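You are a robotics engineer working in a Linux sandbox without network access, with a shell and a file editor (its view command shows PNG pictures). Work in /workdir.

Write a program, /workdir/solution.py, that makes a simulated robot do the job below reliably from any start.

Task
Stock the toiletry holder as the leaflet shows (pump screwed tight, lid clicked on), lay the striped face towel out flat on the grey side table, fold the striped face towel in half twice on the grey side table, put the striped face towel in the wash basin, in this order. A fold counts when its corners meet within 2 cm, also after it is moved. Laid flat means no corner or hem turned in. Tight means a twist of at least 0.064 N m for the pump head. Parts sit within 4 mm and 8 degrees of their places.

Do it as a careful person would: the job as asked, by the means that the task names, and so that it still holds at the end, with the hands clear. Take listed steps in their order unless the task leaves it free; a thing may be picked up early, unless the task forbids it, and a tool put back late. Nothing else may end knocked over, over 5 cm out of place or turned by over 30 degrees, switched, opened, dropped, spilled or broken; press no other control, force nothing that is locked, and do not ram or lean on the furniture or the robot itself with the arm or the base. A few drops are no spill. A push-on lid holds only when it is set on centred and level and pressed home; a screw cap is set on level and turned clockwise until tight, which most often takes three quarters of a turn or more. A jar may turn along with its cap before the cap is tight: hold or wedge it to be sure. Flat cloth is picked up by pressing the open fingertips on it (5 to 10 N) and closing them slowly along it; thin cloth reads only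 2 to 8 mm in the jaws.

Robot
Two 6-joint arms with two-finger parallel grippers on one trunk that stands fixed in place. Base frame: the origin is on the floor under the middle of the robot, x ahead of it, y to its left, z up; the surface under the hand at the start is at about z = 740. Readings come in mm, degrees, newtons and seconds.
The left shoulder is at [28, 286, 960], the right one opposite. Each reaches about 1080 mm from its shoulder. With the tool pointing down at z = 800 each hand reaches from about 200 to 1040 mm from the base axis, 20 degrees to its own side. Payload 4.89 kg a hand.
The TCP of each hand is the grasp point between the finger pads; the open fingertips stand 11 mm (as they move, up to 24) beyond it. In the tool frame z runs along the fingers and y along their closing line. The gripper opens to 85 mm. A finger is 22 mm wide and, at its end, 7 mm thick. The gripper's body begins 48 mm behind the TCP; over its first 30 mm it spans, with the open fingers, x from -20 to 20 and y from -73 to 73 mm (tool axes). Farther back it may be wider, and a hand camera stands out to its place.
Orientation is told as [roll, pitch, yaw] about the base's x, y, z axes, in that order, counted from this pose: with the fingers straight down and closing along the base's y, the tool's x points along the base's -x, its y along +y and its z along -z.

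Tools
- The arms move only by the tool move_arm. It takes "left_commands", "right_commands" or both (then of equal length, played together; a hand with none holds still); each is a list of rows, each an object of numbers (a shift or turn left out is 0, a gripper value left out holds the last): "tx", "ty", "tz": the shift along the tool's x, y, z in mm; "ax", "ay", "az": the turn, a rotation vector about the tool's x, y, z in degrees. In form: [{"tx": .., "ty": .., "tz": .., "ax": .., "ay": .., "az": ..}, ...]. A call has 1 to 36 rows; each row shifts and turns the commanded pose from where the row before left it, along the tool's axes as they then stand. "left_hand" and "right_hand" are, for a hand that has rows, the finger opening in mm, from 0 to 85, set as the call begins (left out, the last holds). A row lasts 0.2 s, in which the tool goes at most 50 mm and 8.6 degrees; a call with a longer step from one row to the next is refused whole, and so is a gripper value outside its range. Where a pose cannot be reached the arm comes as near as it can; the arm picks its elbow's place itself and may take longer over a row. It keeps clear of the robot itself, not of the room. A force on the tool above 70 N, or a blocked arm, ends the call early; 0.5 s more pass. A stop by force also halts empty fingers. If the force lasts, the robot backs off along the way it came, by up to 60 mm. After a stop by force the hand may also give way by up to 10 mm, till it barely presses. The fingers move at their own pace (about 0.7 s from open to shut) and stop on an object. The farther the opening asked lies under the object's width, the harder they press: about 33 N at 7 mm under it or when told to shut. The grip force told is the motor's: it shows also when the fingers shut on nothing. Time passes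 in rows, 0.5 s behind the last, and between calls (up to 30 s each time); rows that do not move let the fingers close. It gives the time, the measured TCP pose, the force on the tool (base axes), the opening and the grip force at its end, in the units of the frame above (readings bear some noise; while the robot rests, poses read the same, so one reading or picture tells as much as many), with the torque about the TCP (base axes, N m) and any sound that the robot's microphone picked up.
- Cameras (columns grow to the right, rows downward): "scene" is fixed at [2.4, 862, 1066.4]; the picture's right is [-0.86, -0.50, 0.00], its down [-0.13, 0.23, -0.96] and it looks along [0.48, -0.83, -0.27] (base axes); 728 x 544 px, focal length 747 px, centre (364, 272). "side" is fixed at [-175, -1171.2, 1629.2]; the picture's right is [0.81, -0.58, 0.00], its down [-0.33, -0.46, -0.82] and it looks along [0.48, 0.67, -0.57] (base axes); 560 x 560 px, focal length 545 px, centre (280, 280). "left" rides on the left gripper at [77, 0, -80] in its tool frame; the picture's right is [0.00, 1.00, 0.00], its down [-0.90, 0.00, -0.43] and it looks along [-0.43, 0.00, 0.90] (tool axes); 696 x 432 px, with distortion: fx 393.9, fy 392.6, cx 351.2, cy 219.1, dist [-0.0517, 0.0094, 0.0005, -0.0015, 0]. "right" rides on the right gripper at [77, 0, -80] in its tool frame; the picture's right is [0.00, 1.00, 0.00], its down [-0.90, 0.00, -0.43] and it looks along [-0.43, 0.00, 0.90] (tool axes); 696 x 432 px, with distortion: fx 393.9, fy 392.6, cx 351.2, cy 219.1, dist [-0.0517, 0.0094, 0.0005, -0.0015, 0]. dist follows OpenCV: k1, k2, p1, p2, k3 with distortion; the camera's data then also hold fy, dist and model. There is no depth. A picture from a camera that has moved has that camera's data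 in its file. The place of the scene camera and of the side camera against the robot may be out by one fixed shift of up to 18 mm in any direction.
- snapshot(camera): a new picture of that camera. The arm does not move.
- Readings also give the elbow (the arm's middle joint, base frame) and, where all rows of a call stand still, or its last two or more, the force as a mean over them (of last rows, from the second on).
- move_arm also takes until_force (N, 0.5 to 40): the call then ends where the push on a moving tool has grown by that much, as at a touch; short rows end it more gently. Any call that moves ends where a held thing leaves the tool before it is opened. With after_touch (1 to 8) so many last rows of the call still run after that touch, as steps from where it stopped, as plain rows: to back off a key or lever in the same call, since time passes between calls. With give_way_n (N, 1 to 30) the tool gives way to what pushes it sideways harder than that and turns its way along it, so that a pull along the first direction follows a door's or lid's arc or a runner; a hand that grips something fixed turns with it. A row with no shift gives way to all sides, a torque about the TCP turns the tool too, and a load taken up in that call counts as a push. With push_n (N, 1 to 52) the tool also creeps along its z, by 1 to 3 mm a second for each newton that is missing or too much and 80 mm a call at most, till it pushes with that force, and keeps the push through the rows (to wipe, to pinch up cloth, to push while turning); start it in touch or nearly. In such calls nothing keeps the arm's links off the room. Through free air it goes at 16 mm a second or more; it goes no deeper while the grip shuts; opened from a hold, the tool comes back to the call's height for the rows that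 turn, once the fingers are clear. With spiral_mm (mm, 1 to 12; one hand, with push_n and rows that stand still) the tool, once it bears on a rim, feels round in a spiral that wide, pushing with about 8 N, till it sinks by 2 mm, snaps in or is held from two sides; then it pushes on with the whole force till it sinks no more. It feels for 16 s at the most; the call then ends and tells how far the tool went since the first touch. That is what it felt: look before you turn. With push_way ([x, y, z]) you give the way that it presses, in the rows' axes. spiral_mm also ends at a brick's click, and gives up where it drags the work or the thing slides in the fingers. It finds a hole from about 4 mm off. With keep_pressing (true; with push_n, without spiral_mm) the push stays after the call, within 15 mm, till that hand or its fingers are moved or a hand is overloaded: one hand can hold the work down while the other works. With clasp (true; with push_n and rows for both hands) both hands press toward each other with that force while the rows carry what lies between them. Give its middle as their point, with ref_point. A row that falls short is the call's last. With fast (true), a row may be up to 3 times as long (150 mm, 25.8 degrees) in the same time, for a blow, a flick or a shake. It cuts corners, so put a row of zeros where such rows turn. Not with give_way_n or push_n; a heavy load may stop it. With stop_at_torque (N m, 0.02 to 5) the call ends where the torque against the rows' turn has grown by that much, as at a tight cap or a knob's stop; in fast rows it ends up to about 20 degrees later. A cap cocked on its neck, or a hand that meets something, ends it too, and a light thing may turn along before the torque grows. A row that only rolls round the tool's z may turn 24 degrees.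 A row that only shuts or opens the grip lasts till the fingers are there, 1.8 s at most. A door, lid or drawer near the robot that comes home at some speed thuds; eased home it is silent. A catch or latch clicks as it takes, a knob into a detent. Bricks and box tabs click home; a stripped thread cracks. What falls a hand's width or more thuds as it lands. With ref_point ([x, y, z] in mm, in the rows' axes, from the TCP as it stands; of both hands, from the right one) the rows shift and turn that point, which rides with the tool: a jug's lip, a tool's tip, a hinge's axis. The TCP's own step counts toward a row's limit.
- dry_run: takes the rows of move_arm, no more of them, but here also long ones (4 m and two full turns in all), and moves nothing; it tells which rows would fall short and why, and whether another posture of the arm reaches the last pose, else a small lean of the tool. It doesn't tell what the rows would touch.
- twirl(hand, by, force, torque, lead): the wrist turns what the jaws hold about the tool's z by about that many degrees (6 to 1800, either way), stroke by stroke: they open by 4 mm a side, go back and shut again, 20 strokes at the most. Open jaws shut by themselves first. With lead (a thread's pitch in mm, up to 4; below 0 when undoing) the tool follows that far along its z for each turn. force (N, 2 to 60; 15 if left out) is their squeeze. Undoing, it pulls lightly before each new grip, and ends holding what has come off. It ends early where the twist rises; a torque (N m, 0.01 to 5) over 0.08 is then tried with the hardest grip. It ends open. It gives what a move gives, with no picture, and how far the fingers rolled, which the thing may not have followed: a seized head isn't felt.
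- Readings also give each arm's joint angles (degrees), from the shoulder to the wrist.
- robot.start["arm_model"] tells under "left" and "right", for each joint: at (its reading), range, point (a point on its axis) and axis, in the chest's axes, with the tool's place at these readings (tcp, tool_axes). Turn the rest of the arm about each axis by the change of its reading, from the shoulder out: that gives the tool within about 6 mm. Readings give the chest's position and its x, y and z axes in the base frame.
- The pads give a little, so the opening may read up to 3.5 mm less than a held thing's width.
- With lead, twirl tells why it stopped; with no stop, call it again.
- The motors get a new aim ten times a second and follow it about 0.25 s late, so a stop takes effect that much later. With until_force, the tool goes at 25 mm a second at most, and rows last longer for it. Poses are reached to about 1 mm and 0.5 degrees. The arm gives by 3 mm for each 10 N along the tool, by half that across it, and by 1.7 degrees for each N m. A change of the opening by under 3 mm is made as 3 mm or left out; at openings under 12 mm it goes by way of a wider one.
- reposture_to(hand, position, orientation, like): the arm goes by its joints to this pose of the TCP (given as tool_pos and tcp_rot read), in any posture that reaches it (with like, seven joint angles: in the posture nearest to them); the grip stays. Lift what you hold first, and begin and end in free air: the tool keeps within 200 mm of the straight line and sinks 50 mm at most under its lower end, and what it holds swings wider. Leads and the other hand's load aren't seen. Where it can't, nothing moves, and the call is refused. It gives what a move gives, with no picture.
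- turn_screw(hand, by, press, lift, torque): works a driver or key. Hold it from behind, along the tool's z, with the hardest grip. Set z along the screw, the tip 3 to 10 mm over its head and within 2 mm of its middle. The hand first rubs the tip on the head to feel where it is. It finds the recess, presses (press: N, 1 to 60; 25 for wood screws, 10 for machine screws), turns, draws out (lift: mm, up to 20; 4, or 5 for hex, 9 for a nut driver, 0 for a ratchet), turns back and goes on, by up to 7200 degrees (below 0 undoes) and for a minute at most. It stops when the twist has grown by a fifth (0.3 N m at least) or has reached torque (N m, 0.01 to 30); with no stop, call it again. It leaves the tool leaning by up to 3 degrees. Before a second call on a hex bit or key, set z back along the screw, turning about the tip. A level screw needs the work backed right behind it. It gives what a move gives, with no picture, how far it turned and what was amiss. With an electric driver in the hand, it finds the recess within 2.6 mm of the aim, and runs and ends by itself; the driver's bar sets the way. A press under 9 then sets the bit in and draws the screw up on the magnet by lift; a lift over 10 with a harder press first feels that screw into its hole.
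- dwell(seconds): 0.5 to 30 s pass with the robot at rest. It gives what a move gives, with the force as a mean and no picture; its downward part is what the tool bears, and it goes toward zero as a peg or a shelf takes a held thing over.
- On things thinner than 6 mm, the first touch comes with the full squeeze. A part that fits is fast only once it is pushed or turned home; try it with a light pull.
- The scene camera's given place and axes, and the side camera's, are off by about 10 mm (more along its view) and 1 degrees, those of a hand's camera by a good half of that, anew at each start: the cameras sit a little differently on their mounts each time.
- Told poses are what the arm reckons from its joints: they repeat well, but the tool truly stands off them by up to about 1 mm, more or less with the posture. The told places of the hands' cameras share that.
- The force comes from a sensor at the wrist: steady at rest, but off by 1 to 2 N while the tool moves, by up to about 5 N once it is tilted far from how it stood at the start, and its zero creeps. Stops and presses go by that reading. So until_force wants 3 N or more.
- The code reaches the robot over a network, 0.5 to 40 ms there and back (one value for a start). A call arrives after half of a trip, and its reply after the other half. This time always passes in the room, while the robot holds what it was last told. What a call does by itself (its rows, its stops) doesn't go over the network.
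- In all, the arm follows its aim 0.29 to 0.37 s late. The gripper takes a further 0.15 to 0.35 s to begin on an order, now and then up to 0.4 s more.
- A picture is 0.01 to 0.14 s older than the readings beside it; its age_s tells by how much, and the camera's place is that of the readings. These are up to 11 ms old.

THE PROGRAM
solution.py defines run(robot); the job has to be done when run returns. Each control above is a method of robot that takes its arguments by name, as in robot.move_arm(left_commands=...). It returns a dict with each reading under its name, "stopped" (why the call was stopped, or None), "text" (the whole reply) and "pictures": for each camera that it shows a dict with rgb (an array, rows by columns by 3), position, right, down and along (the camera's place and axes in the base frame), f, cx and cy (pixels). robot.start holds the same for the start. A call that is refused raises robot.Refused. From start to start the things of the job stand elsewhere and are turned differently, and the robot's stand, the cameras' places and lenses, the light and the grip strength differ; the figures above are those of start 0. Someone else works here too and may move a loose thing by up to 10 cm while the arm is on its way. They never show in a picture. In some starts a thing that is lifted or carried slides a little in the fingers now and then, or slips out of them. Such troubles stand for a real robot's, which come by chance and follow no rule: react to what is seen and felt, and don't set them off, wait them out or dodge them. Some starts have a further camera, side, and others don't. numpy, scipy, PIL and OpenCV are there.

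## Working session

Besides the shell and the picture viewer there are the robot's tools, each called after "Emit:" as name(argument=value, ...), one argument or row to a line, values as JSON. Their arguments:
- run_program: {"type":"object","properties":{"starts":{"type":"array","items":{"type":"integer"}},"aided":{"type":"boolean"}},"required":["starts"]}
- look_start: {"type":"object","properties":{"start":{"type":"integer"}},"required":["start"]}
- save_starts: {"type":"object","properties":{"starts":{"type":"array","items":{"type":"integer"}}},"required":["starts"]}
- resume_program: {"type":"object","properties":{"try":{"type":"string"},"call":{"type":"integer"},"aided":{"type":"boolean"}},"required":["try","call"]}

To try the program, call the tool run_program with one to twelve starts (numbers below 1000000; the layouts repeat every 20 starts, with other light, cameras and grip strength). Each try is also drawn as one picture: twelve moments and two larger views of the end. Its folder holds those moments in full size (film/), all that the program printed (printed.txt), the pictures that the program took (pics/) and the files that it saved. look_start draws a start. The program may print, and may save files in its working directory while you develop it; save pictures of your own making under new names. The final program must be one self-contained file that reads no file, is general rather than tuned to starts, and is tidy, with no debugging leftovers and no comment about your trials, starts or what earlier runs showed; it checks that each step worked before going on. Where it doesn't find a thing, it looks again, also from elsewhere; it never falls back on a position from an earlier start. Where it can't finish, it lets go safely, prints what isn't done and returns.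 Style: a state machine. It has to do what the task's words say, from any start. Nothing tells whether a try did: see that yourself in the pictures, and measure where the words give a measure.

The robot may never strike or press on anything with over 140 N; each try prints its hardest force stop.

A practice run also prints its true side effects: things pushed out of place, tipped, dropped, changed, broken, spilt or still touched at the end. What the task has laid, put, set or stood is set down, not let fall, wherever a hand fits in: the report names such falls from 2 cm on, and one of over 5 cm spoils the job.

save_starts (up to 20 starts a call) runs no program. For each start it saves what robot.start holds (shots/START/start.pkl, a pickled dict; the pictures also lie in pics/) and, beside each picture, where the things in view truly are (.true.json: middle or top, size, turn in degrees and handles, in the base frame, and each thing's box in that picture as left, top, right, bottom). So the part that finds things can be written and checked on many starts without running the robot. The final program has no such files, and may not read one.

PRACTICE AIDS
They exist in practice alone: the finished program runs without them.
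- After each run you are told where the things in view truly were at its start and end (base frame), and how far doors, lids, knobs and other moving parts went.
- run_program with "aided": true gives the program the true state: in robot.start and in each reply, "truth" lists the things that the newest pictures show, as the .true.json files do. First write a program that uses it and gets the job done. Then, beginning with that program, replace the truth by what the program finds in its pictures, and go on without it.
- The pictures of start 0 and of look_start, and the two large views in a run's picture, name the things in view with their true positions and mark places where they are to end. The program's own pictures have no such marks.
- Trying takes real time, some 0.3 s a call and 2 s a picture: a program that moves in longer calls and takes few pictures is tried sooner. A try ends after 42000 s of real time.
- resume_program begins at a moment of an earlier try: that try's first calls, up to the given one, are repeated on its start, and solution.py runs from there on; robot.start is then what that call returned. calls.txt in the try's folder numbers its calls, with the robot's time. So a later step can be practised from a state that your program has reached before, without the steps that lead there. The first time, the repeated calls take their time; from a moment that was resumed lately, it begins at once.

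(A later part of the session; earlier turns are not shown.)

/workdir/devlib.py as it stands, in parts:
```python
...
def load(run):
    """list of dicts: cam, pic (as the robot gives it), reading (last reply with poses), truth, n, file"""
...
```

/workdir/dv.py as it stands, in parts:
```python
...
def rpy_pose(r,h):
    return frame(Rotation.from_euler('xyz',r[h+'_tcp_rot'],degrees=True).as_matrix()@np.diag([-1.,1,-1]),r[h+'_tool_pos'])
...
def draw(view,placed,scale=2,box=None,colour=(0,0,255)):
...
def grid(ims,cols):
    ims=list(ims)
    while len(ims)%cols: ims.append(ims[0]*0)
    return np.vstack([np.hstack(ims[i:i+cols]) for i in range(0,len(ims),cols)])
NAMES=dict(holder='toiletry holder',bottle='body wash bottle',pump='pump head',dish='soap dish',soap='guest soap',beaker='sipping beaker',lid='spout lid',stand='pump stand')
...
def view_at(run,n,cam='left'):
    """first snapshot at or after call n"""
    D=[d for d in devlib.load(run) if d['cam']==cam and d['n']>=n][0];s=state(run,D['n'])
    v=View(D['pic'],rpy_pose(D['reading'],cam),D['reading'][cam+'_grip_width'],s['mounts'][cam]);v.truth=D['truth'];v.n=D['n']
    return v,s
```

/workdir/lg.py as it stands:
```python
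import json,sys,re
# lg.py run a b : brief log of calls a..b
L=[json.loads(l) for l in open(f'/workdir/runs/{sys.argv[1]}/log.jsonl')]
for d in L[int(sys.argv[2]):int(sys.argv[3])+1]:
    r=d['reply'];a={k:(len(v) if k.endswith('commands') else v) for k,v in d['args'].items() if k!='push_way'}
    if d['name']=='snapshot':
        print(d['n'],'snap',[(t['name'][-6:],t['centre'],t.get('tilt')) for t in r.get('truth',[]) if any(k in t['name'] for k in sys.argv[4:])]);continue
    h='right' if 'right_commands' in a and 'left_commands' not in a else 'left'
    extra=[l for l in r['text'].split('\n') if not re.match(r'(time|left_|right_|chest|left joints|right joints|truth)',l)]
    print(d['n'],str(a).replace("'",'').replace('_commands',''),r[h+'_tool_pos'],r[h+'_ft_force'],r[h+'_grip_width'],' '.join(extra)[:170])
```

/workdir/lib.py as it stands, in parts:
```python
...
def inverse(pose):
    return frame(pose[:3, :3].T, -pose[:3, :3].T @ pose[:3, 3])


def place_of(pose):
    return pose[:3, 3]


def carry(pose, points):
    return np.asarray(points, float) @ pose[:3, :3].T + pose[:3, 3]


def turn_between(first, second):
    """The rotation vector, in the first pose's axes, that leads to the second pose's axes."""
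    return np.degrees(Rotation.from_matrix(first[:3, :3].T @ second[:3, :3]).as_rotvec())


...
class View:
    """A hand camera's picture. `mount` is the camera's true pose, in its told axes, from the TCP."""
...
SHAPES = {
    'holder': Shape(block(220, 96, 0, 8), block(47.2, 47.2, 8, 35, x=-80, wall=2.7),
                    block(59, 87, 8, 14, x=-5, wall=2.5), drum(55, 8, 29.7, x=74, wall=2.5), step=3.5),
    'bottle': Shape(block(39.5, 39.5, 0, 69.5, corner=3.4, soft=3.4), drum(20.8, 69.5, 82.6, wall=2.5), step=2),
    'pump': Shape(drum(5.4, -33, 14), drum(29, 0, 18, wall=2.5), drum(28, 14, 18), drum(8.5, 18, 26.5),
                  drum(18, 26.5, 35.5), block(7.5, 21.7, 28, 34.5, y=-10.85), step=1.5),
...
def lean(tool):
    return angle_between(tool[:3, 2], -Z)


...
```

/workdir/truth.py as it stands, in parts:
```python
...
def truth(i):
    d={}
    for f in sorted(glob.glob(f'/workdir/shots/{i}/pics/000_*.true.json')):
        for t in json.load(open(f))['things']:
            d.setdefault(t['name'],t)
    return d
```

```bash
cd /workdir
for s in 10 17; do echo "#### $s"; cat runs/014_start$s/notes.txt | cut -c1-150 | awk 'BEGIN{ORS=""} /^==|^!!/{print "\n"} {print $0 ";"}' | sed 's/  */ /g; s/track //g; s/misfit /M:/g' | cut -c1-700 | head -42; done
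```

```text
#### 10

== map_table None 0 0.0; find holder 0.65; find beaker 0.67; find soap 0.85; find lid 0.67; find dish 0.76; find bottle 0.76; find pump 0.48;mapped 242 [];
== take bottle 12 14.3;plan bottle 0.1 True 40 60 0 0; confirm bottle 0.72 0.92 [0.3 0.5 0. ] [-0. -0. -0.]; grip 38.4 41.0 [-0.2 -0.6 0. ] [ 0.04 -0.59 -0.07];
== bring bottle 18 31.5; hold 0.6 38.4; confirm holder 0.49 0.97 [0.1 0.1 0. ] [-0. -0. -0.];
== seat bottle 21 34.9; seat True 1.1 [-0.4 0. 0. ];
== survey bottle 24 41.7; holder 0.62 0.96 [-0.1 -0.2 0.3]; bottle 0.69 0.83 [-0.7 -0. 0. ]; pump 0.49 1.0 [ 0.1 -0. 0.1]; dish 0.76 0.84 [-0. -0.2 -0.1]; soap 0.91 0.92 [-0.1 -0. -0.3]; beaker 0.68 0.85 [ 0.1 -0.1 -0.1]; lid 0.71 1.0 [-0. -0.1 -0.1]; M:bottle [0.7 0.6 0.4];
== take pump 33 51.0;plan pump 0.8 True 29 49 3 0; confirm pump 0.42 0.99 [-0.5 0.4 -0. ] [ 0. -0. -0.3]; grip 28.8 42.8 [-0.5 -0.5 -0.5] [-0.12 -0.17 0.15];
== bring pump 39 64.6; hold 0.53 28.8; moved? 0.55 [-0. -1.4 -0. ] [-0.1 -0.1 -0.6]; confirm bottle 0.69 0.84 [-0.1 0.4 0. ] [ 0. -0. -0.1];
== seat pump 42 69.6; seat True 0.5 [-1. -0.3 0. ]; started [-1.1 -0.1 2.2] [ 0.04 -0.04 0.02] None;
== survey pump 46 76.4; holder 0.62 0.97 [ 0.1 0. -0.1]; bottle 0.66 0.86 [0.1 0. 1.1]; pump 0.4 0.92 [ 0.4 0.1 -0.6]; dish 0.75 0.89 [0. 0. 0.]; soap 0.92 0.93 [0.1 0. 0. ]; beaker 0.68 0.86 [ 0.1 -0.1 -0.1]; lid 0.69 0.99 [ 0. -0. 0.1]; M:bottle [0.9 1.7 0.6]; M:pump [ 0.9 -1.4 1.2];
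== screw pump 55 85.7; confirm holder 0.66 0.97 [ 0. -0.2 0. ] [ 0. -0. 0.]; stroke 180 [ 0.3 -0.11 1.88] [-1. -0.5 6.2] [-0.05 -0.16 0.02]; stroke 360 [-0.28 0.27 3.29] [ 0.9 -0.9 3. ] [-0.04 -0.23 0.02]; stroke 540 [ 0.09 -0.08 3.99] [-0.8 -1.3 4.4] [ 0.19 -0.13 0. ]; step -10.4 0.07; step -13.5 0.11; step -16.4 0.13; tight 685 [ 0.11 -0.15 0.12];
== survey pump 78 144.6; holder 0.6 0.96 [-0.3 0.2 -0.2]; bottle 0.67 0.87 [ 0. -0.7 -0.3]; pump 0.39 0.95 [ 0.1 0.3 -0.5]; dish 0.74 0.88 [-0.2 0.1 -0. ]; soap 0.93 0.9 [-0.1 0.1 -0. ]; beaker 0.67 0.86 [-0.2 0.2 0.2]; lid 0.71 0.99 [-0.1 0.1 -0. ]; M:bottle [0.3 1.4 1.8]; M:pump [ 0.3 -7. 0.4];
== take dish 87 153.9;shift dish 0.2 52 [502.66 456.18 746.28] 0;plan dish inf False 52 72 1 0; confirm dish 0.67 0.67 [ 0.3 0.2 -0. ] [-0. -0. 0.]; grip 51.9 43.3 [-0.8 -0.7 -0.5] [0.05 0.27 0.17];
== put_aside dish 93 165.1; hold 0.7 51.9;
== survey dish 99 175.6; holder 0.61 0.96 [ 0.1 -0. 0.1]; bottle 0.69 0.85 [-0.2 0. -0. ]; pump 0.38 0.96 [ 0. 0.2 -0.3]; dish 0.75 0.85 [-0.2 0. -0.5]; soap 0.9 0.92 [ 0. 0. -0.2]; beaker 0.69 0.86 [-0.1 -0.2 -0.3]; lid 0.69 0.99 [-0. -0.1 -0.2]; M:bottle [0.5 1.4 2. ]; M:pump [ 0.6 -7.3 0.9];
== take dish 108 185.1;plan dish 3.2 True 80 85 0 0; confirm dish 0.69 0.57 [-0.1 0.2 -0. ] [ 0. -0. 0.1]; grip 79.9 43.0 [-1.3 -0.2 -0.9] [-0.26 -0.35 0.18];
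== bring dish 114 194.7; hold 0.63 79.9; confirm holder 0.37 0.98 [ 0.1 0.3 -0. ] [-0. 0. 0.1];
== seat dish 117 201.1; seat True 0.4 [-0.6 -0.5 -0.3];
== survey dish 120 205.9; holder 0.51 0.94 [ 0.1 -0.3 -0.2]; bottle 0.68 0.88 [0.2 0.2 0.5]; pump 0.39 0.96 [ 0. 0.1 -0. ]; dish 0.67 0.92 [-0.1 -0.5 0. ]; soap 0.87 0.92 [ 0.2 -0. 0.1]; beaker 0.68 0.86 [0.2 0.1 0.2]; lid 0.69 0.99 [0.2 0. 0.2]; M:bottle [0.6 1.9 1.7]; M:pump [ 0.6 -7.3 0.5]; M:dish [0.4 0.6 0.5];
== take soap 129 215.4;plan soap 1.3 True 68 85 2 0; confirm soap 0.91 0.92 [ 0.2 -0. -0. ] [-0. -0. -0.1]; grip 68.0 43.1 [-0.6 -0.7 0. ] [ 0.72 -0.31 -0.47];
== bring soap 135 227.0; hold 0.83 68.0; confirm holder 0.53 0.98 [-0.3 0.2 -0. ] [ 0. 0. -0.];
== seat soap 138 232.5; seat True 0.2 [-0.5 -0.5 1.3];
== survey soap 141 237.4; holder 0.52 0.92 [ 0. -0. 0.2]; bottle 0.67 0.86 [-0.4 -0.2 -0.3]; pump 0.39 0.95 [-0.1 -0. 0.1]; dish 0.68 0.33 [0.1 0.1 0.2]; soap 0.72 0.99 [-0. -0.5 0.1]; beaker 0.69 0.85 [-0.2 0. -0. ]; lid 0.7 0.99 [-0.1 0. 0. ]; find dish 0.3; M:bottle [0.8 1.6 1.7]; M:pump [ 0.6 -7.2 1.2]; dish 0.68 0.29 False; find dish 0.27; M:bottle [0.8 1.6 1.7]; M:pump [ 0.6 -7.2 1.2]; dish 0.71 0.15 False; find dish 0.26; M:bottle [0.8 1.6 1.7]; M:pump [ 0.6 -7.2 1.2]; dish 0.7 0.29 False; find dish 0.11; M:bottle [0.8 1.6 1.7]; M:pump [ 0.6 -7.2 1.2]; dish 0.7 0.21 False;
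!! not found: dish;
== recover soap 174 275.8;
== survey soap 174 275.8; holder 0.5 0.86 [ 0.1 -0. -0. ]; bottle 0.71 0.87 [ 0.7 -0.1 -0.2]; pump 0.39 0.96 [ 0.2 -0. 0.2]; soap 0.69 1.0 [ 0.2 0.1 -0.1]; beaker 0.67 0.86 [ 0.2 -0.1 0.1]; lid 0.7 0.99 [ 0.2 -0.1 0.1]; find dish 0.32; M:bottle [0.1 1.5 2. ]; M:pump [ 0.6 -7. 0.6]; dish 0.66 0.27 False; find dish 0.41; M:bottle [0.1 1.5 2. ]; M:pump [ 0.6 -7. 0.6];
== take dish 190 295.1;
!! there is no way to take the dish;
== recover dish 190 295.1;
== survey dish 190 295.1; holder 0.51 0.86 [-0.2 -0. 0. ]; bottle 0.67 0.87 [-0.4 0.3 0.3]; pump 0.4 0.96 [-0.2 0.1 -0.2]; dish 0.76 0.93 [-2.7 -4.3 0.4]; soap 0.7 0.99 [-0.6 -0. 0.7]; beaker 0.69 0.85 [-0.4 0.1 0.1]; lid 0.7 0.99 [-0.2 0. 0.1]; M:bottle [0.6 1.7 1.9]; M:pump [ 0.7 -7.2 0.7];
== take dish 198 304.6;
!! there is no way to take the dish;
== recover dish 198 304.6;
== survey dish 198 304.6; holder 0.5 0.85 [0.1 0. 0. ]; bottle 0.66 0.89 [-0.1 -0.1 -0. ]; pump 0.39 0.96 [ 0. -0. -0.1]; dish 0.72 0.93 [ 0.5 -0.3 -0.5]; soap 0.71 1.0 [ 0.2 0. -0.1]; beaker 0.69 0.85 [ 0.1 0. -0.1]; lid 0.71 0.99 [-0. 0.1 -0. ]; M:bottle [0.6 1.7 2. ]; M:pump [ 0.6 -7.3 0.9];
== take dish 206 313.6;
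!! there is no way to take the dish;
== recover dish 206 313.6;
== survey dish 206 313.6; holder 0.5 0.87 [-0. 0. 0.3]; bottle 0.68 0.89 [ 0.6 0. -0.4]; pump 0.36 0.95 [ 0.1 -0. 0.1]; dish 0.73 0.92 [-1.2 0.8 1.2]; soap 0.68 0.99 [ 0.3 0. -0.4]; beaker 0.68 0.85 [ 0.2 -0. -0.1]; lid 0.7 0.99 [ 0.2 -0.1 0. ]; M:bottle [0.3 1.3 1.7]; M:pump [ 0.6 -7.2 0.3];
== take dish 214 322.5;
!! there is no way to take the dish;
== recover dish 214 322.5;
== survey dish 214 322.5; holder 0.5 0.86 [ 0.1 0. -0.2]; bottle 0.65 0.86 [-0.8 0.2 -0.3]; pump 0.39 0.97 [-0. -0. 0.]; dish 0.74 0.91 [-0.2 0.1 -0.2]; soap 0.7 0.99 [ 0.1 0. -0.4]; beaker 0.7 0.86 [-0.2 -0. -0.2]; lid 0.69 0.99 [-0.2 0.1 -0.3]; M:bottle [0.9 1. 1.8]; M:pump [ 0.6 -7.2 1.3];
#### 17

== map_table None 0 0.0; find holder 0.52; find beaker 0.61; find soap 0.87; find lid 0.55; find dish 0.52; find bottle 0.46; find pump 0.33;mapped 301 [];
== take bottle 12 14.1;plan bottle 0.0 True 40 60 0 1; confirm bottle 0.56 0.95 [ 0.3 -0.6 0. ] [ 0. -0. -1.]; grip 38.9 28.8 [-1.2 -0.6 0.2] [-0.49 0.36 0.41];
== bring bottle 18 32.8; hold 0.69 38.9; confirm holder 0.59 0.98 [-0.6 0.2 0. ] [-0. 0. -0.1];
== seat bottle 21 36.2; seat True 1.6 [-0.4 -0.2 0.8];
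== survey bottle 24 42.9; holder 0.51 0.98 [ 0.3 -0.2 -0.2]; bottle 0.43 0.87 [-0.2 1.3 0.1]; pump 0.33 1.0 [ 0.1 0. -0.2]; dish 0.53 0.94 [ 0.1 -0.8 -0.6]; soap 0.82 0.56 [-0.2 0. -0.4]; beaker 0.62 0.84 [ 0. -0.2 -0.1]; lid 0.51 0.93 [-0.2 -0.1 -0.2]; M:bottle [1.6 1.6 1.3];
== take pump 33 52.4;plan pump 0.8 True 29 49 3 1; confirm pump 0.38 0.9 [-0.2 -0.1 0. ] [ 0. -0. -0.3]; grip 28.8 30.1 [-1. -1.2 0. ] [-0.2 0.23 0.23];
== bring pump 39 66.1; hold 0.52 28.8; moved? 0.51 [ 0. 1.4 -0. ] [0. 0.1 0.5]; confirm bottle 0.48 0.95 [-1.2 -0.2 0. ] [0. 0. 2.2];
== seat pump 42 71.1; seat True -0.1 [-0.4 -0.6 0.3]; started [-1.2 -0.4 2.4] [ 0.03 -0.11 0.03] None;
== survey pump 46 77.6; holder 0.52 0.99 [-0. 0.2 0.5]; bottle 0.55 0.91 [0.6 0.2 0.9]; pump 0.33 0.97 [1. 0.9 0.6]; dish 0.54 0.93 [0.2 0.3 0.2]; soap 0.88 0.62 [ 0.3 -0. 0.2]; beaker 0.59 0.84 [0.2 0.4 0.1]; lid 0.54 0.95 [0.3 0.1 0.2]; M:bottle [1.7 2.4 1.9]; M:pump [ 0.7 -1.3 2.2];
== screw pump 55 87.0; confirm holder 0.61 0.99 [-0.5 -0.1 0. ] [-0. -0. -0.1]; stroke 180 [ 0.16 -0.02 1.45] [-1.7 -1.1 5.7] [-0.17 0.1 0.03]; stroke 360 [0.15 0.36 4.05] [-0.2 -1.8 4.2] [-0.23 -0.1 0.03]; stroke 540 [-0.11 0.51 3.74] [-1.4 -0.9 5.2] [-0.06 0.01 0.03]; step -5.5 0.08; step -8.6 0.1; step -11.5 0.1; step -15.0 0.1; step -17.8 0.1; step -20.7 0.21; tight 697 [0.11 0.05 0.23];
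== survey pump 81 149.2; holder 0.52 0.98 [ 0.8 0. -0.8]; bottle 0.51 0.89 [-0. -0.2 0.6]; pump 0.27 1.0 [ 0.3 0.1 -1.1]; dish 0.5 0.94 [-0.1 -0.1 -0. ]; soap 0.82 0.56 [-0. 0.2 -0.2]; beaker 0.62 0.84 [-0.1 -0.1 -0. ]; lid 0.5 0.93 [-0. 0.1 -0.1]; M:bottle [1.5 3.1 3.9]; M:pump [ 0.4 -7.6 2.4];
== take bottle 90 158.4;plan bottle 3.2 True 40 60 1 1; confirm bottle 0.68 0.97 [-2.2 -0.1 0. ] [0. 0. 1.3]; grip 38.9 29.2 [-0.7 -1.2 0.4] [-0.21 0.12 -0.4 ];
== bring bottle 96 167.9; hold 0.37 38.9; moved? 0.41 [0. 2.1 0. ] [ 1.5 0. 20.5]; confirm holder 0.42 0.97 [-0.3 -0.1 0. ] [ 0. -0. -0.];
== seat bottle 99 170.8; seat True 26.7 [-0.6 -0.7 -1.9]; spiral 3.5 [-0.45 2.16 3.47] [-2. -0.3 -1.7] time: 180.3;left_tool_pos: [657.5, 404.4, 825.4];left_tcp_rot: [0.2, -1.2, -1.5];left_ft_force: [-2.0, -0.3, -1.7];left_mean force: [-0.23, -0.53, 4.45];left_moment: [0.03, 0.08, 0.04];left_grip_width;
== survey bottle 103 182.8; holder 0.5 0.99 [-1.6 0.3 0.2]; bottle 0.55 0.88 [ 0.5 1. -0.3]; pump 0.26 1.0 [0.1 0.2 0.1]; dish 0.52 0.94 [-0.3 0.5 -0.6]; soap 0.82 0.6 [-0.1 -0.1 -0.1]; beaker 0.63 0.85 [-0.2 -0.1 -0.1]; lid 0.48 0.92 [-0.1 -0.1 -0.2]; M:bottle [0.4 2.7 1.7]; M:pump [ 0.5 -7.5 1.7];
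== take dish 112 192.2;plan dish 1.0 True 80 85 3 0; confirm dish 0.36 0.56 [0.5 1.2 0. ] [ 0. -0. 0.6]; grip 79.9 30.6 [-0.6 -0.8 1.9] [-0.69 -0.54 -0.29];
== bring dish 118 201.8; hold 0.35 79.9; moved? 0.59 [ 0. -3.4 -0.1] [-0.5 -0.3 -1.1]; confirm holder 0.4 1.0 [-0.5 0.5 0. ] [ 0. 0. -0.];
== seat dish 121 205.9; seat True 2.6 [-0.5 -0.3 0.4];
== survey dish 124 210.3; holder 0.43 0.96 [ 0.2 -0.3 0.2]; bottle 0.56 0.88 [-0.2 -0.1 0.4]; pump 0.24 1.0 [-0.1 -0.3 -0.1]; dish 0.43 0.99 [-0.1 -0.2 2. ]; soap 0.83 0.55 [ 0.2 -0.1 0.4]; beaker 0.61 0.85 [ 0.1 0.1 -0.2]; lid 0.52 0.92 [0.2 0. 0.3]; M:bottle [0.2 3.2 2.2]; M:pump [ 0.3 -7.7 2.4]; M:dish [0.6 4.4 4.1];
== take bottle 133 219.9;plan bottle 3.1 True 40 60 1 1; confirm bottle 0.76 0.96 [-1.7 -0.1 0. ] [0. 0. 1.4]; grip 38.9 29.1 [-0.3 -0.5 -0.1] [-0.87 0.54 -0.4 ];
== bring bottle 139 229.6; hold 0.32 38.9; moved? 0.4 [ 0. -2. 0.1] [-1.5 0.2 4.8]; confirm holder 0.39 0.93 [-0.5 0.1 0. ] [-0. -0. -0.1];
== seat bottle 142 232.5; seat True 3.5 [-0.7 -0.8 0.7];
== survey bottle 145 238.9; holder 0.43 0.96 [ 0.7 -0. -0.3]; bottle 0.5 0.94 [ 0.6 1.7 -0.5]; pump 0.26 1.0 [ 0. 0.2 -0.5]; dish 0.38 1.0 [ 0.4 0.4 -2. ]; soap 0.83 0.61 [-0.3 0.4 -0.6]; beaker 0.64 0.84 [-0.1 0. -0.2]; lid 0.49 0.9 [-0.4 0.2 -0.5]; M:bottle [2.6 2.8 1.7]; M:pump [ 0.4 -8.2 1.9]; M:dish [1. 2.7 5.3];
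== take soap 154 248.3;plan soap 1.0 True 68 85 1 5; confirm soap 0.79 0.46 [ 0.2 -0.8 0. ] [0. 0. 0.1]; grip 68.0 29.8 [-0.8 0.1 -0.1] [-0.08 -0.29 0.36];
== bring soap 160 258.5; hold 0.69 68.0; confirm holder 0.44 0.95 [-0.4 0.5 0. ] [-0. 0. 0.1];
== seat soap 163 263.9; seat True 1.1 [-0.1 -0.6 1.3];
== survey soap 166 268.5; holder 0.45 0.96 [ 0.1 -0.2 0.4]; bottle 0.55 0.9 [-0.3 -0.1 -0.4]; pump 0.26 1.0 [0.1 0.2 0.8]; dish 0.56 0.63 [ 0.5 0. -0.1]; soap 0.64 0.58 [ 1.4 -0.5 -2.3]; beaker 0.62 0.83 [0.2 0. 0.3]; lid 0.52 0.94 [ 0.3 -0.2 0.3]; M:bottle [2.6 2.4 1.5]; M:pump [ 0.7 -7.4 3.4]; M:dish [1.2 2.6 2.8]; M:soap [ 2.5 -1.7 4.7];
== take beaker 175 278.1;plan beaker 0.1 True 47 67 0 0; confirm beaker 0.65 0.69 [ 1.1 -0. 0. ] [0. 0. 0.1]; grip 45.5 24.1 [-0.8 -0.2 0.8] [-0.15 -0.11 0.13];
== bring beaker 181 287.7; hold 0.69 45.5; confirm holder 0.5 0.95 [-0.5 0.7 0. ] [-0. -0. 0.3];
== seat beaker 184 291.5; seat True 1.0 [-0.3 -0.1 1.1];
== survey beaker 187 297.7; holder 0.41 0.92 [ 0.3 -0.5 -0.7]; bottle 0.44 0.92 [-0.2 0.2 1.9]; pump 0.23 1.0 [-0.1 -0.4 -0.6]; dish 0.53 0.81 [-0.1 -0.3 1.7]; soap 0.63 0.29 [-2.9 -0. 5. ]; beaker 0.59 0.83 [ 0.2 -0.7 -0.9]; lid 0.47 0.82 [-0.2 0.1 0.5]; find soap 0.0; find pump 0.16; M:bottle [2.8 4.3 3.9]; pump 0.24 1.0 False; M:dish [0.9 4.3 6.8]; soap 0.55 0.36 False; M:beaker [ 0.9 -0.3 1.8]; find soap 0.25; find pump 0.29; M:bottle [2.8 4.3 3.9]; M:dish [0.9 4.3 6.8]; soap 0.8 0.72 False; M:soap [ 2.3 -2.4 6.8]; M:beaker [ 0.9 -0.3 1.8];
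== take bottle 204 322.2;plan bottle 0.0 True 40 60 2 2; confirm bottle 0.27 0.94 [-1.4 -2.3 0. ] [0. 0.1 2.1]; grip 38.9 29.1 [-0.6 -1.3 0.3] [ 0.78 0.02 -0.58];
== bring bottle 210 336.7; hold 0.32 38.9; moved? 0.41 [ 0. 3.2 -0.1] [ 2.3 -0.2 3. ]; confirm holder 0.41 0.88 [-2.1 0.1 0. ] [-0. -0. -1.1];
== seat bottle 213 339.6; seat True 7.0 [-0.4 0.2 -1.3];
== survey bottle 216 345.5; holder 0.4 0.94 [0.9 0.4 0.5]; bottle 0.25 0.93 [ 1.7 -1. 0.1]; pump 0.33 0.54 [-1.3 6.6 11.2]; dish 0.54 0.63 [ 0.2 0.2 -1.6]; soap 0.55 0.44 [-1.5 -0.8 2.1]; beaker 0.59 0.81 [-0. -0.3 -0.3]; lid 0.52 0.89 [ 0.2 -0.1 -0.3]; find bottle 0.31; bottle 0.25 0.93 False; M:dish [0.8 2.2 1.8]; M:soap [1.7 0.9 4.7]; M:beaker [ 1.1 -0.6 1.3]; find bottle 0.32; bottle 0.26 0.81 False; M:dish [0.8 2.2 1.8]; M:soap [1.7 0.9 4.7]; M:beaker [ 1.1 -0.6 1.3]; find bottle 0.45; M:dish [0.8 2.2 1.8]; M:soap [1.7 0.9 4.7]; M:beaker [ 1.1 -0.6 1.3];
== take bottle 241 376.8;
!! there is no way to take the bottle;
== recover bottle 241 376.8;
== survey bottle 241 376.8; holder 0.36 0.72 [ 0.1 -0.3 -0.2]; bottle 0.3 0.97 [-8.2 1. 2.3]; pump 0.36 0.56 [0.3 0.7 0.7]; dish 0.57 0.65 [0.2 0.2 0.8]; soap 0.55 0.51 [ 0.2 -0.2 -0.6]; beaker 0.57 0.81 [-0. 0.2 0.3]; lid 0.51 0.95 [0.1 0.1 0.2]; find bottle 0.33; bottle 0.26 0.95 False; M:dish [1.1 3. 1.9]; M:soap [1.9 0.3 5.3]; M:beaker [ 1. -0.3 1.7]; find bottle 0.32; bottle 0.29 0.82 False; M:dish [1.1 3. 1.9]; M:soap [1.9 0.3 5.3]; M:beaker [ 1. -0.3 1.7]; find bottle 0.45; M:dish [1.1 3. 1.9]; M:soap [1.9 0.3 5.3]; M:beaker [ 1. -0.3 1.7];
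== take bottle 265 409.4;
!! there is no way to take the bottle;
```

```bash
cd /workdir; cat > nt.py <<'EOF'
import sys,re
# nt.py run [from_call to_call] : compact notes
run=sys.argv[1];a=int(sys.argv[2]) if len(sys.argv)>2 else 0;b=int(sys.argv[3]) if len(sys.argv)>3 else 10**9
out=[];on=True
for l in open(f'/workdir/runs/{run}/notes.txt'):
    l=re.sub(r' +',' ',l.strip()).replace('[ ','[').replace(' ]',']').replace('-0. ','0 ').replace('0. ','0 ')
    if l.startswith('=='):
        n=int(l.split()[3]);on=a<=n<=b
        if on: out.append('\n'+' '.join(l.split()[1:4])+':')
        continue
    if not on: continue
    w=l.split()
    if not w: continue
    if w[0]=='track':
        nums=re.findall(r'-?\d+\.?\d*',l)
        if 'False' not in l and len(nums)==5 and max(abs(float(x)) for x in nums[2:])<2 and float(nums[1])>0.45: continue
    if re.match(r'(left_|right_|stopped)',l) or w[0] in('stroke','step'): continue
    if w[0]=='grip': l=' '.join(w[:3])
    if w[0]=='confirm':
        nums=[float(x) for x in re.findall(r'-?\d+\.?\d*',l)]
        if max(map(abs,nums[2:]))<1.5 and nums[0]>.35 and nums[1]>.4: continue
    if w[0]=='seat': l=' '.join(w[:3])
    if w[0]=='started': l='started'
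    if w[0]=='spiral': l=l[:l.index(']')+1]
    out.append(l.replace('misfit','M').replace('track','T')+';')
print(' '.join(out))
EOF
for s in 2 16; do echo "#### $s"; python nt.py 014_start$s 0 215| cut -c1-420; done;  echo '#### 0'; python nt.py 014_start0 0 185 | cut -c1-420
```

```text
#### 2

map_table None 0: find holder 0.48; find beaker 0.54; find soap 0.83; find lid 0.68; find dish 0.6; find bottle 0.7; find pump 0.59; mapped 280 []; 
take bottle 12: plan bottle 0.1 True 40 60 0 1; grip 38.9 25.6; 
bring bottle 18: hold 0.42 38.9; moved? 0.55 [0 -0.6 -0.] [-0.5 0.2 1.6]; 
seat bottle 21: seat True 1.7; 
survey bottle 24: M bottle [0.9 -0.4 1.2]; 
take pump 33: shift pump 4.0 6 [456.43 413.45 766.17] 90; plan pump inf False 6 16 24 24; grip 4.8 23.5; 
put_aside pump 39: hold -1.0 4.8; 
survey pump 45: T pump 0.58 0.94 [-2. -0.1 0.8]; M bottle [0.8 -1.1 1.1]; 
take pump 54: plan pump 9.8 True 29 49 53 55; grip 28.9 26.1; 
bring pump 60: hold 0.43 28.9; moved? 0.64 [0 -4.9 0.] [-4. -0.1 0.3]; confirm bottle 0.71 0.65 [3.5 3.5 -0.] [0 0 0.3]; !! the holder is not where it was; 
recover pump 62: 
survey pump 68: T pump 0.56 0.93 [1. 1.8 4.]; M bottle [0.8 -0.7 0.9]; 
take pump 77: shift pump 2.9 6 [393.22 396.45 766.04] 45; plan pump 12.2 False 6 26 19 19; grip 4.8 23.7; 
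put_aside pump 83: hold -1.0 4.8; 
survey pump 89: T pump 0.61 0.95 [2.3 0.6 -0.2]; M bottle [0.7 -0.8 1.]; 
take pump 98: plan pump 10.2 True 29 49 44 65; confirm pump 0.48 0.84 [-2. 0 -0.] [0 0 0.]; grip 28.9 26.5; 
bring pump 104: hold 0.4 28.9; moved? 0.57 [0 -4.8 0.] [-3.3 -0.3 0.8]; confirm bottle 0.42 0.81 [1.5 7.4 0.] [0 0 0.4]; !! the holder is not where it was; 
recover pump 106: 
survey pump 112: M bottle [0.7 -0.2 0.9]; 
take pump 121: shift pump 2.9 6 [456.35 413.74 765.86] 90; plan pump 12.2 False 6 26 19 19; confirm pump 0.54 0.86 [-2. -0.8 -0.] [0.1 0 -0.]; grip 4.8 23.6; 
put_aside pump 127: hold -1.0 4.8; 
survey pump 133: M bottle [0.6 -0.9 0.9]; 
take pump 142: shift pump 2.9 6 [413.25 377.1 766.] 90; plan pump 10.3 False 6 26 19 19; grip 4.8 23.3; 
put_aside pump 148: hold -1.0 4.8; 
survey pump 154: M bottle [0.8 -0.9 1.3]; 
take pump 163: plan pump 8.7 True 29 49 54 55; grip 28.9 26.6; 
bring pump 169: hold 0.38 28.9; moved? 0.6 [0 -5.1 -0.] [-4. -0.4 0.5]; confirm bottle 0.67 0.58 [3.1 3.3 -0.] [0 0 0.5]; !! the pump met something above its seat; 
recover pump 172: 
survey pump 178: T pump 0.56 0.98 [1.1 1.9 2.8]; M bottle [0.8 -0.9 1.]; 
take pump 187: shift pump 2.9 6 [393.21 396.43 765.24] 45; plan pump 10.8 False 6 26 18 18; grip 4.8 23.4; 
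put_aside pump 193: hold -1.0 4.8; 
survey pump 199: T pump 0.63 0.97 [2.2 0.8 0.1]; M bottle [0.6 -0.4 0.9]; 
take pump 208: shift pump 2.9 6 [413.23 377.1 765.34] 90; plan pump 10.0 False 6 26 18 18; confirm pump 0.54 0.82 [-2.4 -0.6 -0.] [0.1 0 -0.]; grip 4.8 23.7; 
put_aside pump 214: hold -1.0 4.8;
#### 16

map_table None 0: find holder 0.49; find beaker 0.67; find soap 0.79; find lid 0.55; find dish 0.54; find bottle 0.52; find pump 0.51; mapped 260 []; 
take bottle 12: plan bottle 0.1 True 40 60 1 0; grip 38.8 19.3; 
bring bottle 18: !! the hand was stopped: stopped in row 5 (left hand): the held thing left the tool; the commanded pose is now the measured one; 
recover bottle 19: 
survey bottle 21: find bottle 0.49; 
take bottle 30: plan bottle 0.1 True 40 60 1 0; confirm bottle 0.48 0.5 [-0.2 -0.3 0.] [0 0 2.5]; grip 38.8 19.1; 
bring bottle 36: hold 0.5 38.8; moved? 0.68 [0 2.1 0.1] [1.5 0 0.4]; 
seat bottle 39: seat True 1.0; 
survey bottle 42: T bottle 0.48 0.77 [3.8 1.5 -2.2]; M bottle [2.5 -0.5 1.6]; 
take pump 51: plan pump 9.9 True 29 49 42 61; grip 28.7 19.7; 
bring pump 57: hold 0.54 28.7; moved? 0.6 [0 -1.1 -0.] [-3.3 -0.1 -0.3]; confirm bottle 0.66 0.23 [-4.5 -1.8 0.] [0 0.1 0.8]; !! the holder is not where it was; 
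recover pump 59: 
survey pump 65: M bottle [1.5 -0.4 1.2]; 
take pump 74: shift pump 4.0 29 [443.95 453.97 765.15] 90; plan pump 10.2 False 29 49 18 18; grip 28.7 19.3; 
put_aside pump 80: hold 0.52 28.7; moved? 0.67 [0 1. 0.1] [0 0.1 -2.]; 
survey pump 86: M bottle [1.5 -0.6 1.]; 
take pump 95: plan pump 8.2 True 29 49 44 61; grip 28.7 19.3; 
bring pump 101: hold 0.44 28.7; moved? 0.59 [0 -2.5 -0.] [-3.6 -0.2 -1.1]; confirm bottle 0.6 0.39 [-3.7 -2.9 -0.] [0 0 0.5]; !! the holder is not where it was; 
recover pump 103: 
survey pump 109: M bottle [2.9 -0.7 2.3]; 
take pump 118: shift pump 2.9 6 [442.23 451.76 765.81] 45; plan pump 10.3 False 6 26 19 19; grip 4.9 16.5; 
put_aside pump 124: hold -1.0 4.9; 
survey pump 130: M bottle [2.6 -0.8 2.]; 
take pump 139: plan pump 8.1 True 29 49 43 61; grip 28.7 19.0; 
bring pump 145: hold 0.47 28.7; moved? 0.59 [0 -2.1 -0.] [-3.5 -0.2 -1.1]; confirm bottle 0.62 0.25 [-4.3 -1.6 -0.] [0 0 -0.3]; 
seat pump 148: seat True 4.8; spiral -2.8 [1.77 3.13 -2.79]; started; 
survey pump 153: T holder 0.46 0.94 [3.1 -0.5 0.]; T pump 0.35 0.98 [3. 1.9 3.7]; M bottle [0.8 0.2 1.1]; M pump [0.9 -1.3 2.3]; 
screw pump 162: tight 711 [0.08 -0.06 0.21]; 
survey pump 184: M bottle [0.6 0.3 2.5]; M pump [0.7 -7.5 1.5]; 
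take dish 193: plan dish 1.0 True 80 85 1 6; confirm dish 0.3 0.55 [0.3 1.3 0.] [0 0 -0.1]; grip 80.1 19.4; 
bring dish 199: hold 0.35 80.1; moved? 0.62 [0 -0.4 -0.] [-0.1 -0.3 -2.1]; 
seat dish 202: seat True 5.1; spiral -1.7 [4.5 -9.24 -1.66]; 
survey dish 206: T holder 0.39 0.88 [-8. -1.4 -0.5]; M bottle [1.2 0.3 2.6]; M pump [0.5 -7.1 1.2]; M dish [0.7 -0.7 3.5]; 
take soap 215: plan soap 2.4 True 68 85 11 9; grip 67.9 19.6;
#### 0

map_table None 0: find holder 0.58; find beaker 0.61; find soap 0.9; find lid 0.7; find dish 0.51; find bottle 0.61; find pump 0.57; mapped 381 []; 
take bottle 12: plan bottle 0.1 True 40 60 12 0; grip 38.3 31.4; 
bring bottle 18: hold 0.55 38.3; moved? 0.57 [0 -0.5 -0.] [-0.4 0.2 -0.6]; 
seat bottle 21: seat True 0.8; 
survey bottle 24: M bottle [0.8 0.5 0.6]; 
take pump 33: shift pump 3.1 6 [462.18 303.98 765.52] 90; plan pump inf False 6 26 4 4; grip 4.9 30.0; 
put_aside pump 39: hold 0.6 4.9; 
survey pump 45: T soap 0.94 0.41 [0.2 0 0.4]; M bottle [0.3 0.5 0.2]; 
take pump 54: plan pump 8.2 True 29 49 44 60; grip 28.8 32.1; 
bring pump 60: hold 0.54 28.8; moved? 0.63 [0 -2.5 -0.] [-3.6 -0.1 -0.4]; confirm bottle 0.56 0.88 [2.2 0.7 0.] [0 0 -0.1]; 
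seat pump 63: seat True 0.4; started; 
survey pump 67: T soap 0.92 0.45 [0 0 -0.3]; M bottle [1.1 0.7 0.6]; M pump [0.6 -0.3 1.9]; 
screw pump 76: tight 697 [0.05 -0.02 0.15]; 
survey pump 103: T soap 0.93 0.4 [0 0 0.5]; find soap 0.93; M bottle [1.6 1.1 2.2]; M pump [0.6 -6.8 1.9]; 
take dish 112: plan dish 1.0 True 80 85 1 6; grip 79.9 32.0; 
bring dish 118: hold 0.48 79.9; moved? 0.7 [0 1. -0.1] [0.1 0.3 1.3]; 
seat dish 121: seat True 0.1; 
survey dish 124: T bottle 0.49 0.81 [-4.7 0.2 1.9]; T soap 0.86 0.34 [0 0.2 -0.2]; find soap 0.86; M bottle [6.5 2.5 5.4]; M pump [0.6 -7.9 6.2]; M dish [0.4 0.3 1.6]; 
take bottle 133: plan bottle 3.6 True 40 60 35 40; confirm bottle 0.47 0.85 [-1.7 -0.7 -0.] [0 0.2 1.1]; grip 38.3 30.9; 
bring bottle 139: hold 0.11 38.3; moved? 0.51 [0 0.6 0.1] [0.5 0.3 2.7]; confirm holder 0.31 0.77 [-1.5 1.1 -0.] [0 0 -0.1]; 
seat bottle 142: seat True 23.7; spiral 24.4 [-4.09 -3.78 24.43]; !! the bottle does not go into its seat; 
recover bottle 144: 
survey bottle 150: T holder 0.47 0.9 [-0.4 -2.5 -0.3]; T bottle 0.3 0.79 [7.5 -2.9 -2.4]; find bottle 0.36; T bottle 0.55 0.88 False; M bottle [1.2 1.4 0.3]; M pump [5.2 -25.1 6.4]; M dish [0.7 0.5 1.3]; 
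take pump 159: !! there is no way to take the pump; 
recover pump 159: 
survey pump 159: T bottle 0.3 0.89 [5.2 -6.2 -0.1]; T pump 0.2 0.94 [3.2 -8. -10.1]; find bottle 0.38; find pump 0.19; T pump 0.22 0.21 False; M dish [0.7 0.5 1.7]; find pump 0.32; M dish [0.7 0.5 1.7]; 
take bottle 175: !! there is no way to take the bottle; 
recover bottle 175: 
survey bottle 175: T pump 0.17 0.38 [7.7 2.5 -12.7]; find pump 0.21; T pump 0.21 0.23 False; M dish [0.8 0.4 1.8]; find pump 0.21; T pump 0.3 0.89 False; M pump [4.1 1.3 2.4]; M dish [0.8 0.4 1.8];
```

```bash
cd /workdir; cat devlib.py; cat > t_cal.py <<'EOF'
from dv import *
import sys
for st in sys.argv[1:]:
    run='014_start'+st
    v,s=view_at(run,13)
    D=devlib.load(run);T={}
    for d in D[:6]:
        for k,t in d['truth'].items(): T.setdefault(k,t)
    out=[]
    for k,n in NAMES.items():
        p=s['scene']['poses'][k]
        if k=='pump': continue
        out.append(carry(p,SHAPES[k].middle)-np.array(T[n]['centre']))
    m=s['mounts']['left'];nom=View(D[0]['pic'],rpy_pose(D[0]['reading'],'left'),85).mount
    print(st,'err mean',np.mean(out,0),'sd',np.std(out,0),'mount',place_of(m)-place_of(nom),turn_between(nom,m))
EOF
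export OMP_NUM_THREADS=1 OPENBLAS_NUM_THREADS=1; python t_cal.py 0 1 2 4 5 10 11 12 15 16 17 18
```

```text
import json,glob,cv2,numpy as np
from scipy.spatial.transform import Rotation
np.set_printoptions(suppress=True,precision=2,linewidth=200)
def load(run):
    """list of dicts: cam, pic (as the robot gives it), reading (last reply with poses), truth, n, file"""
    files=sorted(f for f in glob.glob(f'/workdir/runs/{run}/pics/*.png') if '/000_' not in f)
    L=[json.loads(l) for l in open(f'/workdir/runs/{run}/log.jsonl')]
    snaps=[d for d in L if d['name']=='snapshot']
    files=files[len(files)-len(snaps):] if len(files)>=len(snaps) else files
    out=[];last=None;k=0
    for d in L:
        r=d['reply']
        if 'left_tool_pos' in r: last=r
        if d['name']=='snapshot':
            c=d['args']['camera']; p={a:(np.array(b) if isinstance(b,list) else b) for a,b in r['cams'][c].items()}
            if k>=len(files): break
            p['rgb']=cv2.imread(files[k])[:,:,::-1].copy()
            out.append(dict(cam=c,pic=p,reading=last,truth={t['name']:t for t in r.get('truth',[])},n=d['n'],file=files[k])); k+=1
    return outTraceback (most recent call last):
  File "/workdir/t_cal.py", line 1, in <module>
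    from dv import *
  File "/workdir/dv.py", line 1, in <module>
    from lib import *
  File "/workdir/lib.py", line 12, in <module>
    from scipy.optimize import least_squares
    from ._optimize import *
    from scipy.linalg import cholesky, issymmetric, LinAlgError
    from ._cythonized_array_utils import *
  File "scipy/linalg/_cythonized_array_utils.pyx", line 11, in init scipy.linalg._cythonized_array_utils
    from scipy._lib._array_api import (Array, array_namespace, is_lazy_array,
                                       is_numpy, is_marray, xp_result_device,
                                       xp_size, xp_result_type)
    from scipy._lib.array_api_compat import (
    ...<11 lines>...
    )
    from numpy import *  # noqa: F403  # pyright: ignore[reportWildcardImportFromLibrary]
    ^^^^^^^^^^^^^^^^^^^
  File "<frozen importlib._bootstrap>", line 1418, in _handle_fromlist
  File "<frozen importlib._bootstrap>", line 1420, in _handle_fromlist
    import numpy.testing as testing
    from ._private import extbuild
    import pathlib
    from ._local import *
    import ntpath
  File "<frozen importlib._bootstrap>", line 1360, in _find_and_load
  File "<frozen importlib._bootstrap>", line 1331, in _find_and_load_unlocked
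  File "<frozen importlib._bootstrap>", line 935, in _load_unlocked
  File "<frozen importlib._bootstrap>", line 1176, in exec_module
  File "<frozen ntpath>", line 172, in <module>
  File "/workdir/nt.py", line 5, in <module>
    for l in open(f'/workdir/runs/{run}/notes.txt'):
             ~~~~^^^^^^^^^^^^^^^^^^^^^^^^^^^^^^^^^^
FileNotFoundError: [Errno 2] No such file or directory: '/workdir/runs/0/notes.txt'
```

```bash
cd /workdir; mv nt.py nts.py; rm -rf __pycache__; export OMP_NUM_THREADS=1 OPENBLAS_NUM_THREADS=1; python t_cal.py 0 1 2 4 5 10 11 12 15 16 17 18
```

```text
0 err mean [ 0.23 -0.5  -0.15] sd [0.32 0.43 0.34] mount [-3.57  1.4  -3.62] [ 0.31 -0.72 -0.33]
1 err mean [-0.43 -0.17  0.02] sd [0.53 0.59 0.57] mount [ 2.21 -5.7   8.94] [-0.14 -0.78 -0.42]
2 err mean [ 0.16 -0.03 -1.38] sd [1.1  0.73 0.5 ] mount [3.04 0.75 0.33] [-0.01  0.19  0.53]
4 err mean [1.22 0.25 0.96] sd [0.19 0.22 0.38] mount [-4.17 -2.02 -4.55] [0.62 0.08 0.32]
5 err mean [ 0.06  0.44 -0.37] sd [0.15 0.2  0.29] mount [-1.22 -2.15  7.85] [-0.34  0.08  0.48]
10 err mean [-0.03  0.09  0.15] sd [0.42 0.25 0.18] mount [-0.31 -4.19 11.35] [ 0.03 -0.23  0.31]Traceback (most recent call last):
  File "/workdir/t_cal.py", line 11, in <module>
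    p=s['scene']['poses'][k]
      ~~~~~~~~~~~~~~~~~~~^^^
KeyError: 'dish'
```

```bash
cd /workdir; export OMP_NUM_THREADS=1 OPENBLAS_NUM_THREADS=1; cat > t2.py <<'EOF'
from dv import *
ims=[]
for run,n in (('014_start16',52),('014_start16',58),('014_start2',55),('014_start2',61)):
    v,s=view_at(run,n)
    placed=[(SHAPES[k],p) for k,p in s['scene']['poses'].items()]
    if s['job']['holding']: placed.append((SHAPES[s['job']['part']],v.tool@inverse(s['job']['grasp'].tool)))
    ims.append(draw(v,placed,1.4))
    print(run,v.n,place_of(v.tool),lean(v.tool),[ (k,v.truth[NAMES[k]]['centre'],carry(p,SHAPES[k].middle)) for k,p in s['scene']['poses'].items() if NAMES[k] in v.truth and k in('bottle','pump')])
cv2.imwrite('v/a.png',grid(ims,2))
EOF
python t2.py; python lg.py 014_start16 51 59 pump bottle
```

```text
014_start16 53 [444.5 298.5 817.5] 42.20009624138567 [('pump', [428.0, 357.0, 764.0], array([427.97, 355.89, 763.79])), ('bottle', [620.0, 453.0, 794.0], array([621.68, 453.17, 795.84]))]
014_start16 59 [613.1 445.9 906.5] 61.301411601615094 [('bottle', [620.0, 453.0, 794.0], array([621.68, 453.17, 795.84]))]
014_start2 56 [457.1 481.2 805.1] 53.8002554769061 [('bottle', [577.0, 403.0, 796.0], array([574.88, 402.2 , 794.97])), ('pump', [451.0, 415.0, 764.0], array([450.88, 413.81, 763.18]))]
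014_start2 62 [565.7 389.8 907.9] 55.00494922399336 [('bottle', [577.0, 403.0, 796.0], array([574.88, 402.2 , 794.97]))]
51 snap [('bottle', [620.0, 453.0, 794.0], 5), ('p head', [428.0, 357.0, 764.0], 107), (' stand', [440.0, 381.0, 771.0], 0)]
52 {left: 11, fast: True, left_hand: 49.0} [444.5, 298.5, 817.5] [0.4, 0.0, 1.4] 49.3 
53 snap [('bottle', [620.0, 453.0, 794.0], 5), ('p head', [428.0, 357.0, 764.0], 107), (' stand', [440.0, 381.0, 771.0], 0)]
54 {left: 1} [438.9, 314.6, 799.7] [1.3, -0.3, 1.4] 49.3 
55 {left: 7, until_force: 6} [432.2, 334.1, 776.6] [0.8, -0.1, 2.7] 49.3 
56 {left: 1, left_hand: 21.0} [431.5, 334.8, 776.5] [0.9, -0.5, 1.5] 28.7 
57 {left: 4} [431.4, 334.0, 832.0] [0.8, 0.0, 0.3] 28.7 
58 {left: 22} [613.1, 445.9, 906.5] [-0.3, 2.6, 2.2] 28.7 
59 snap [('bottle', [620.0, 453.0, 794.0], 5), ('p head', [628.0, 457.0, 887.0], 5), (' stand', [440.0, 381.0, 771.0], 0)]
```

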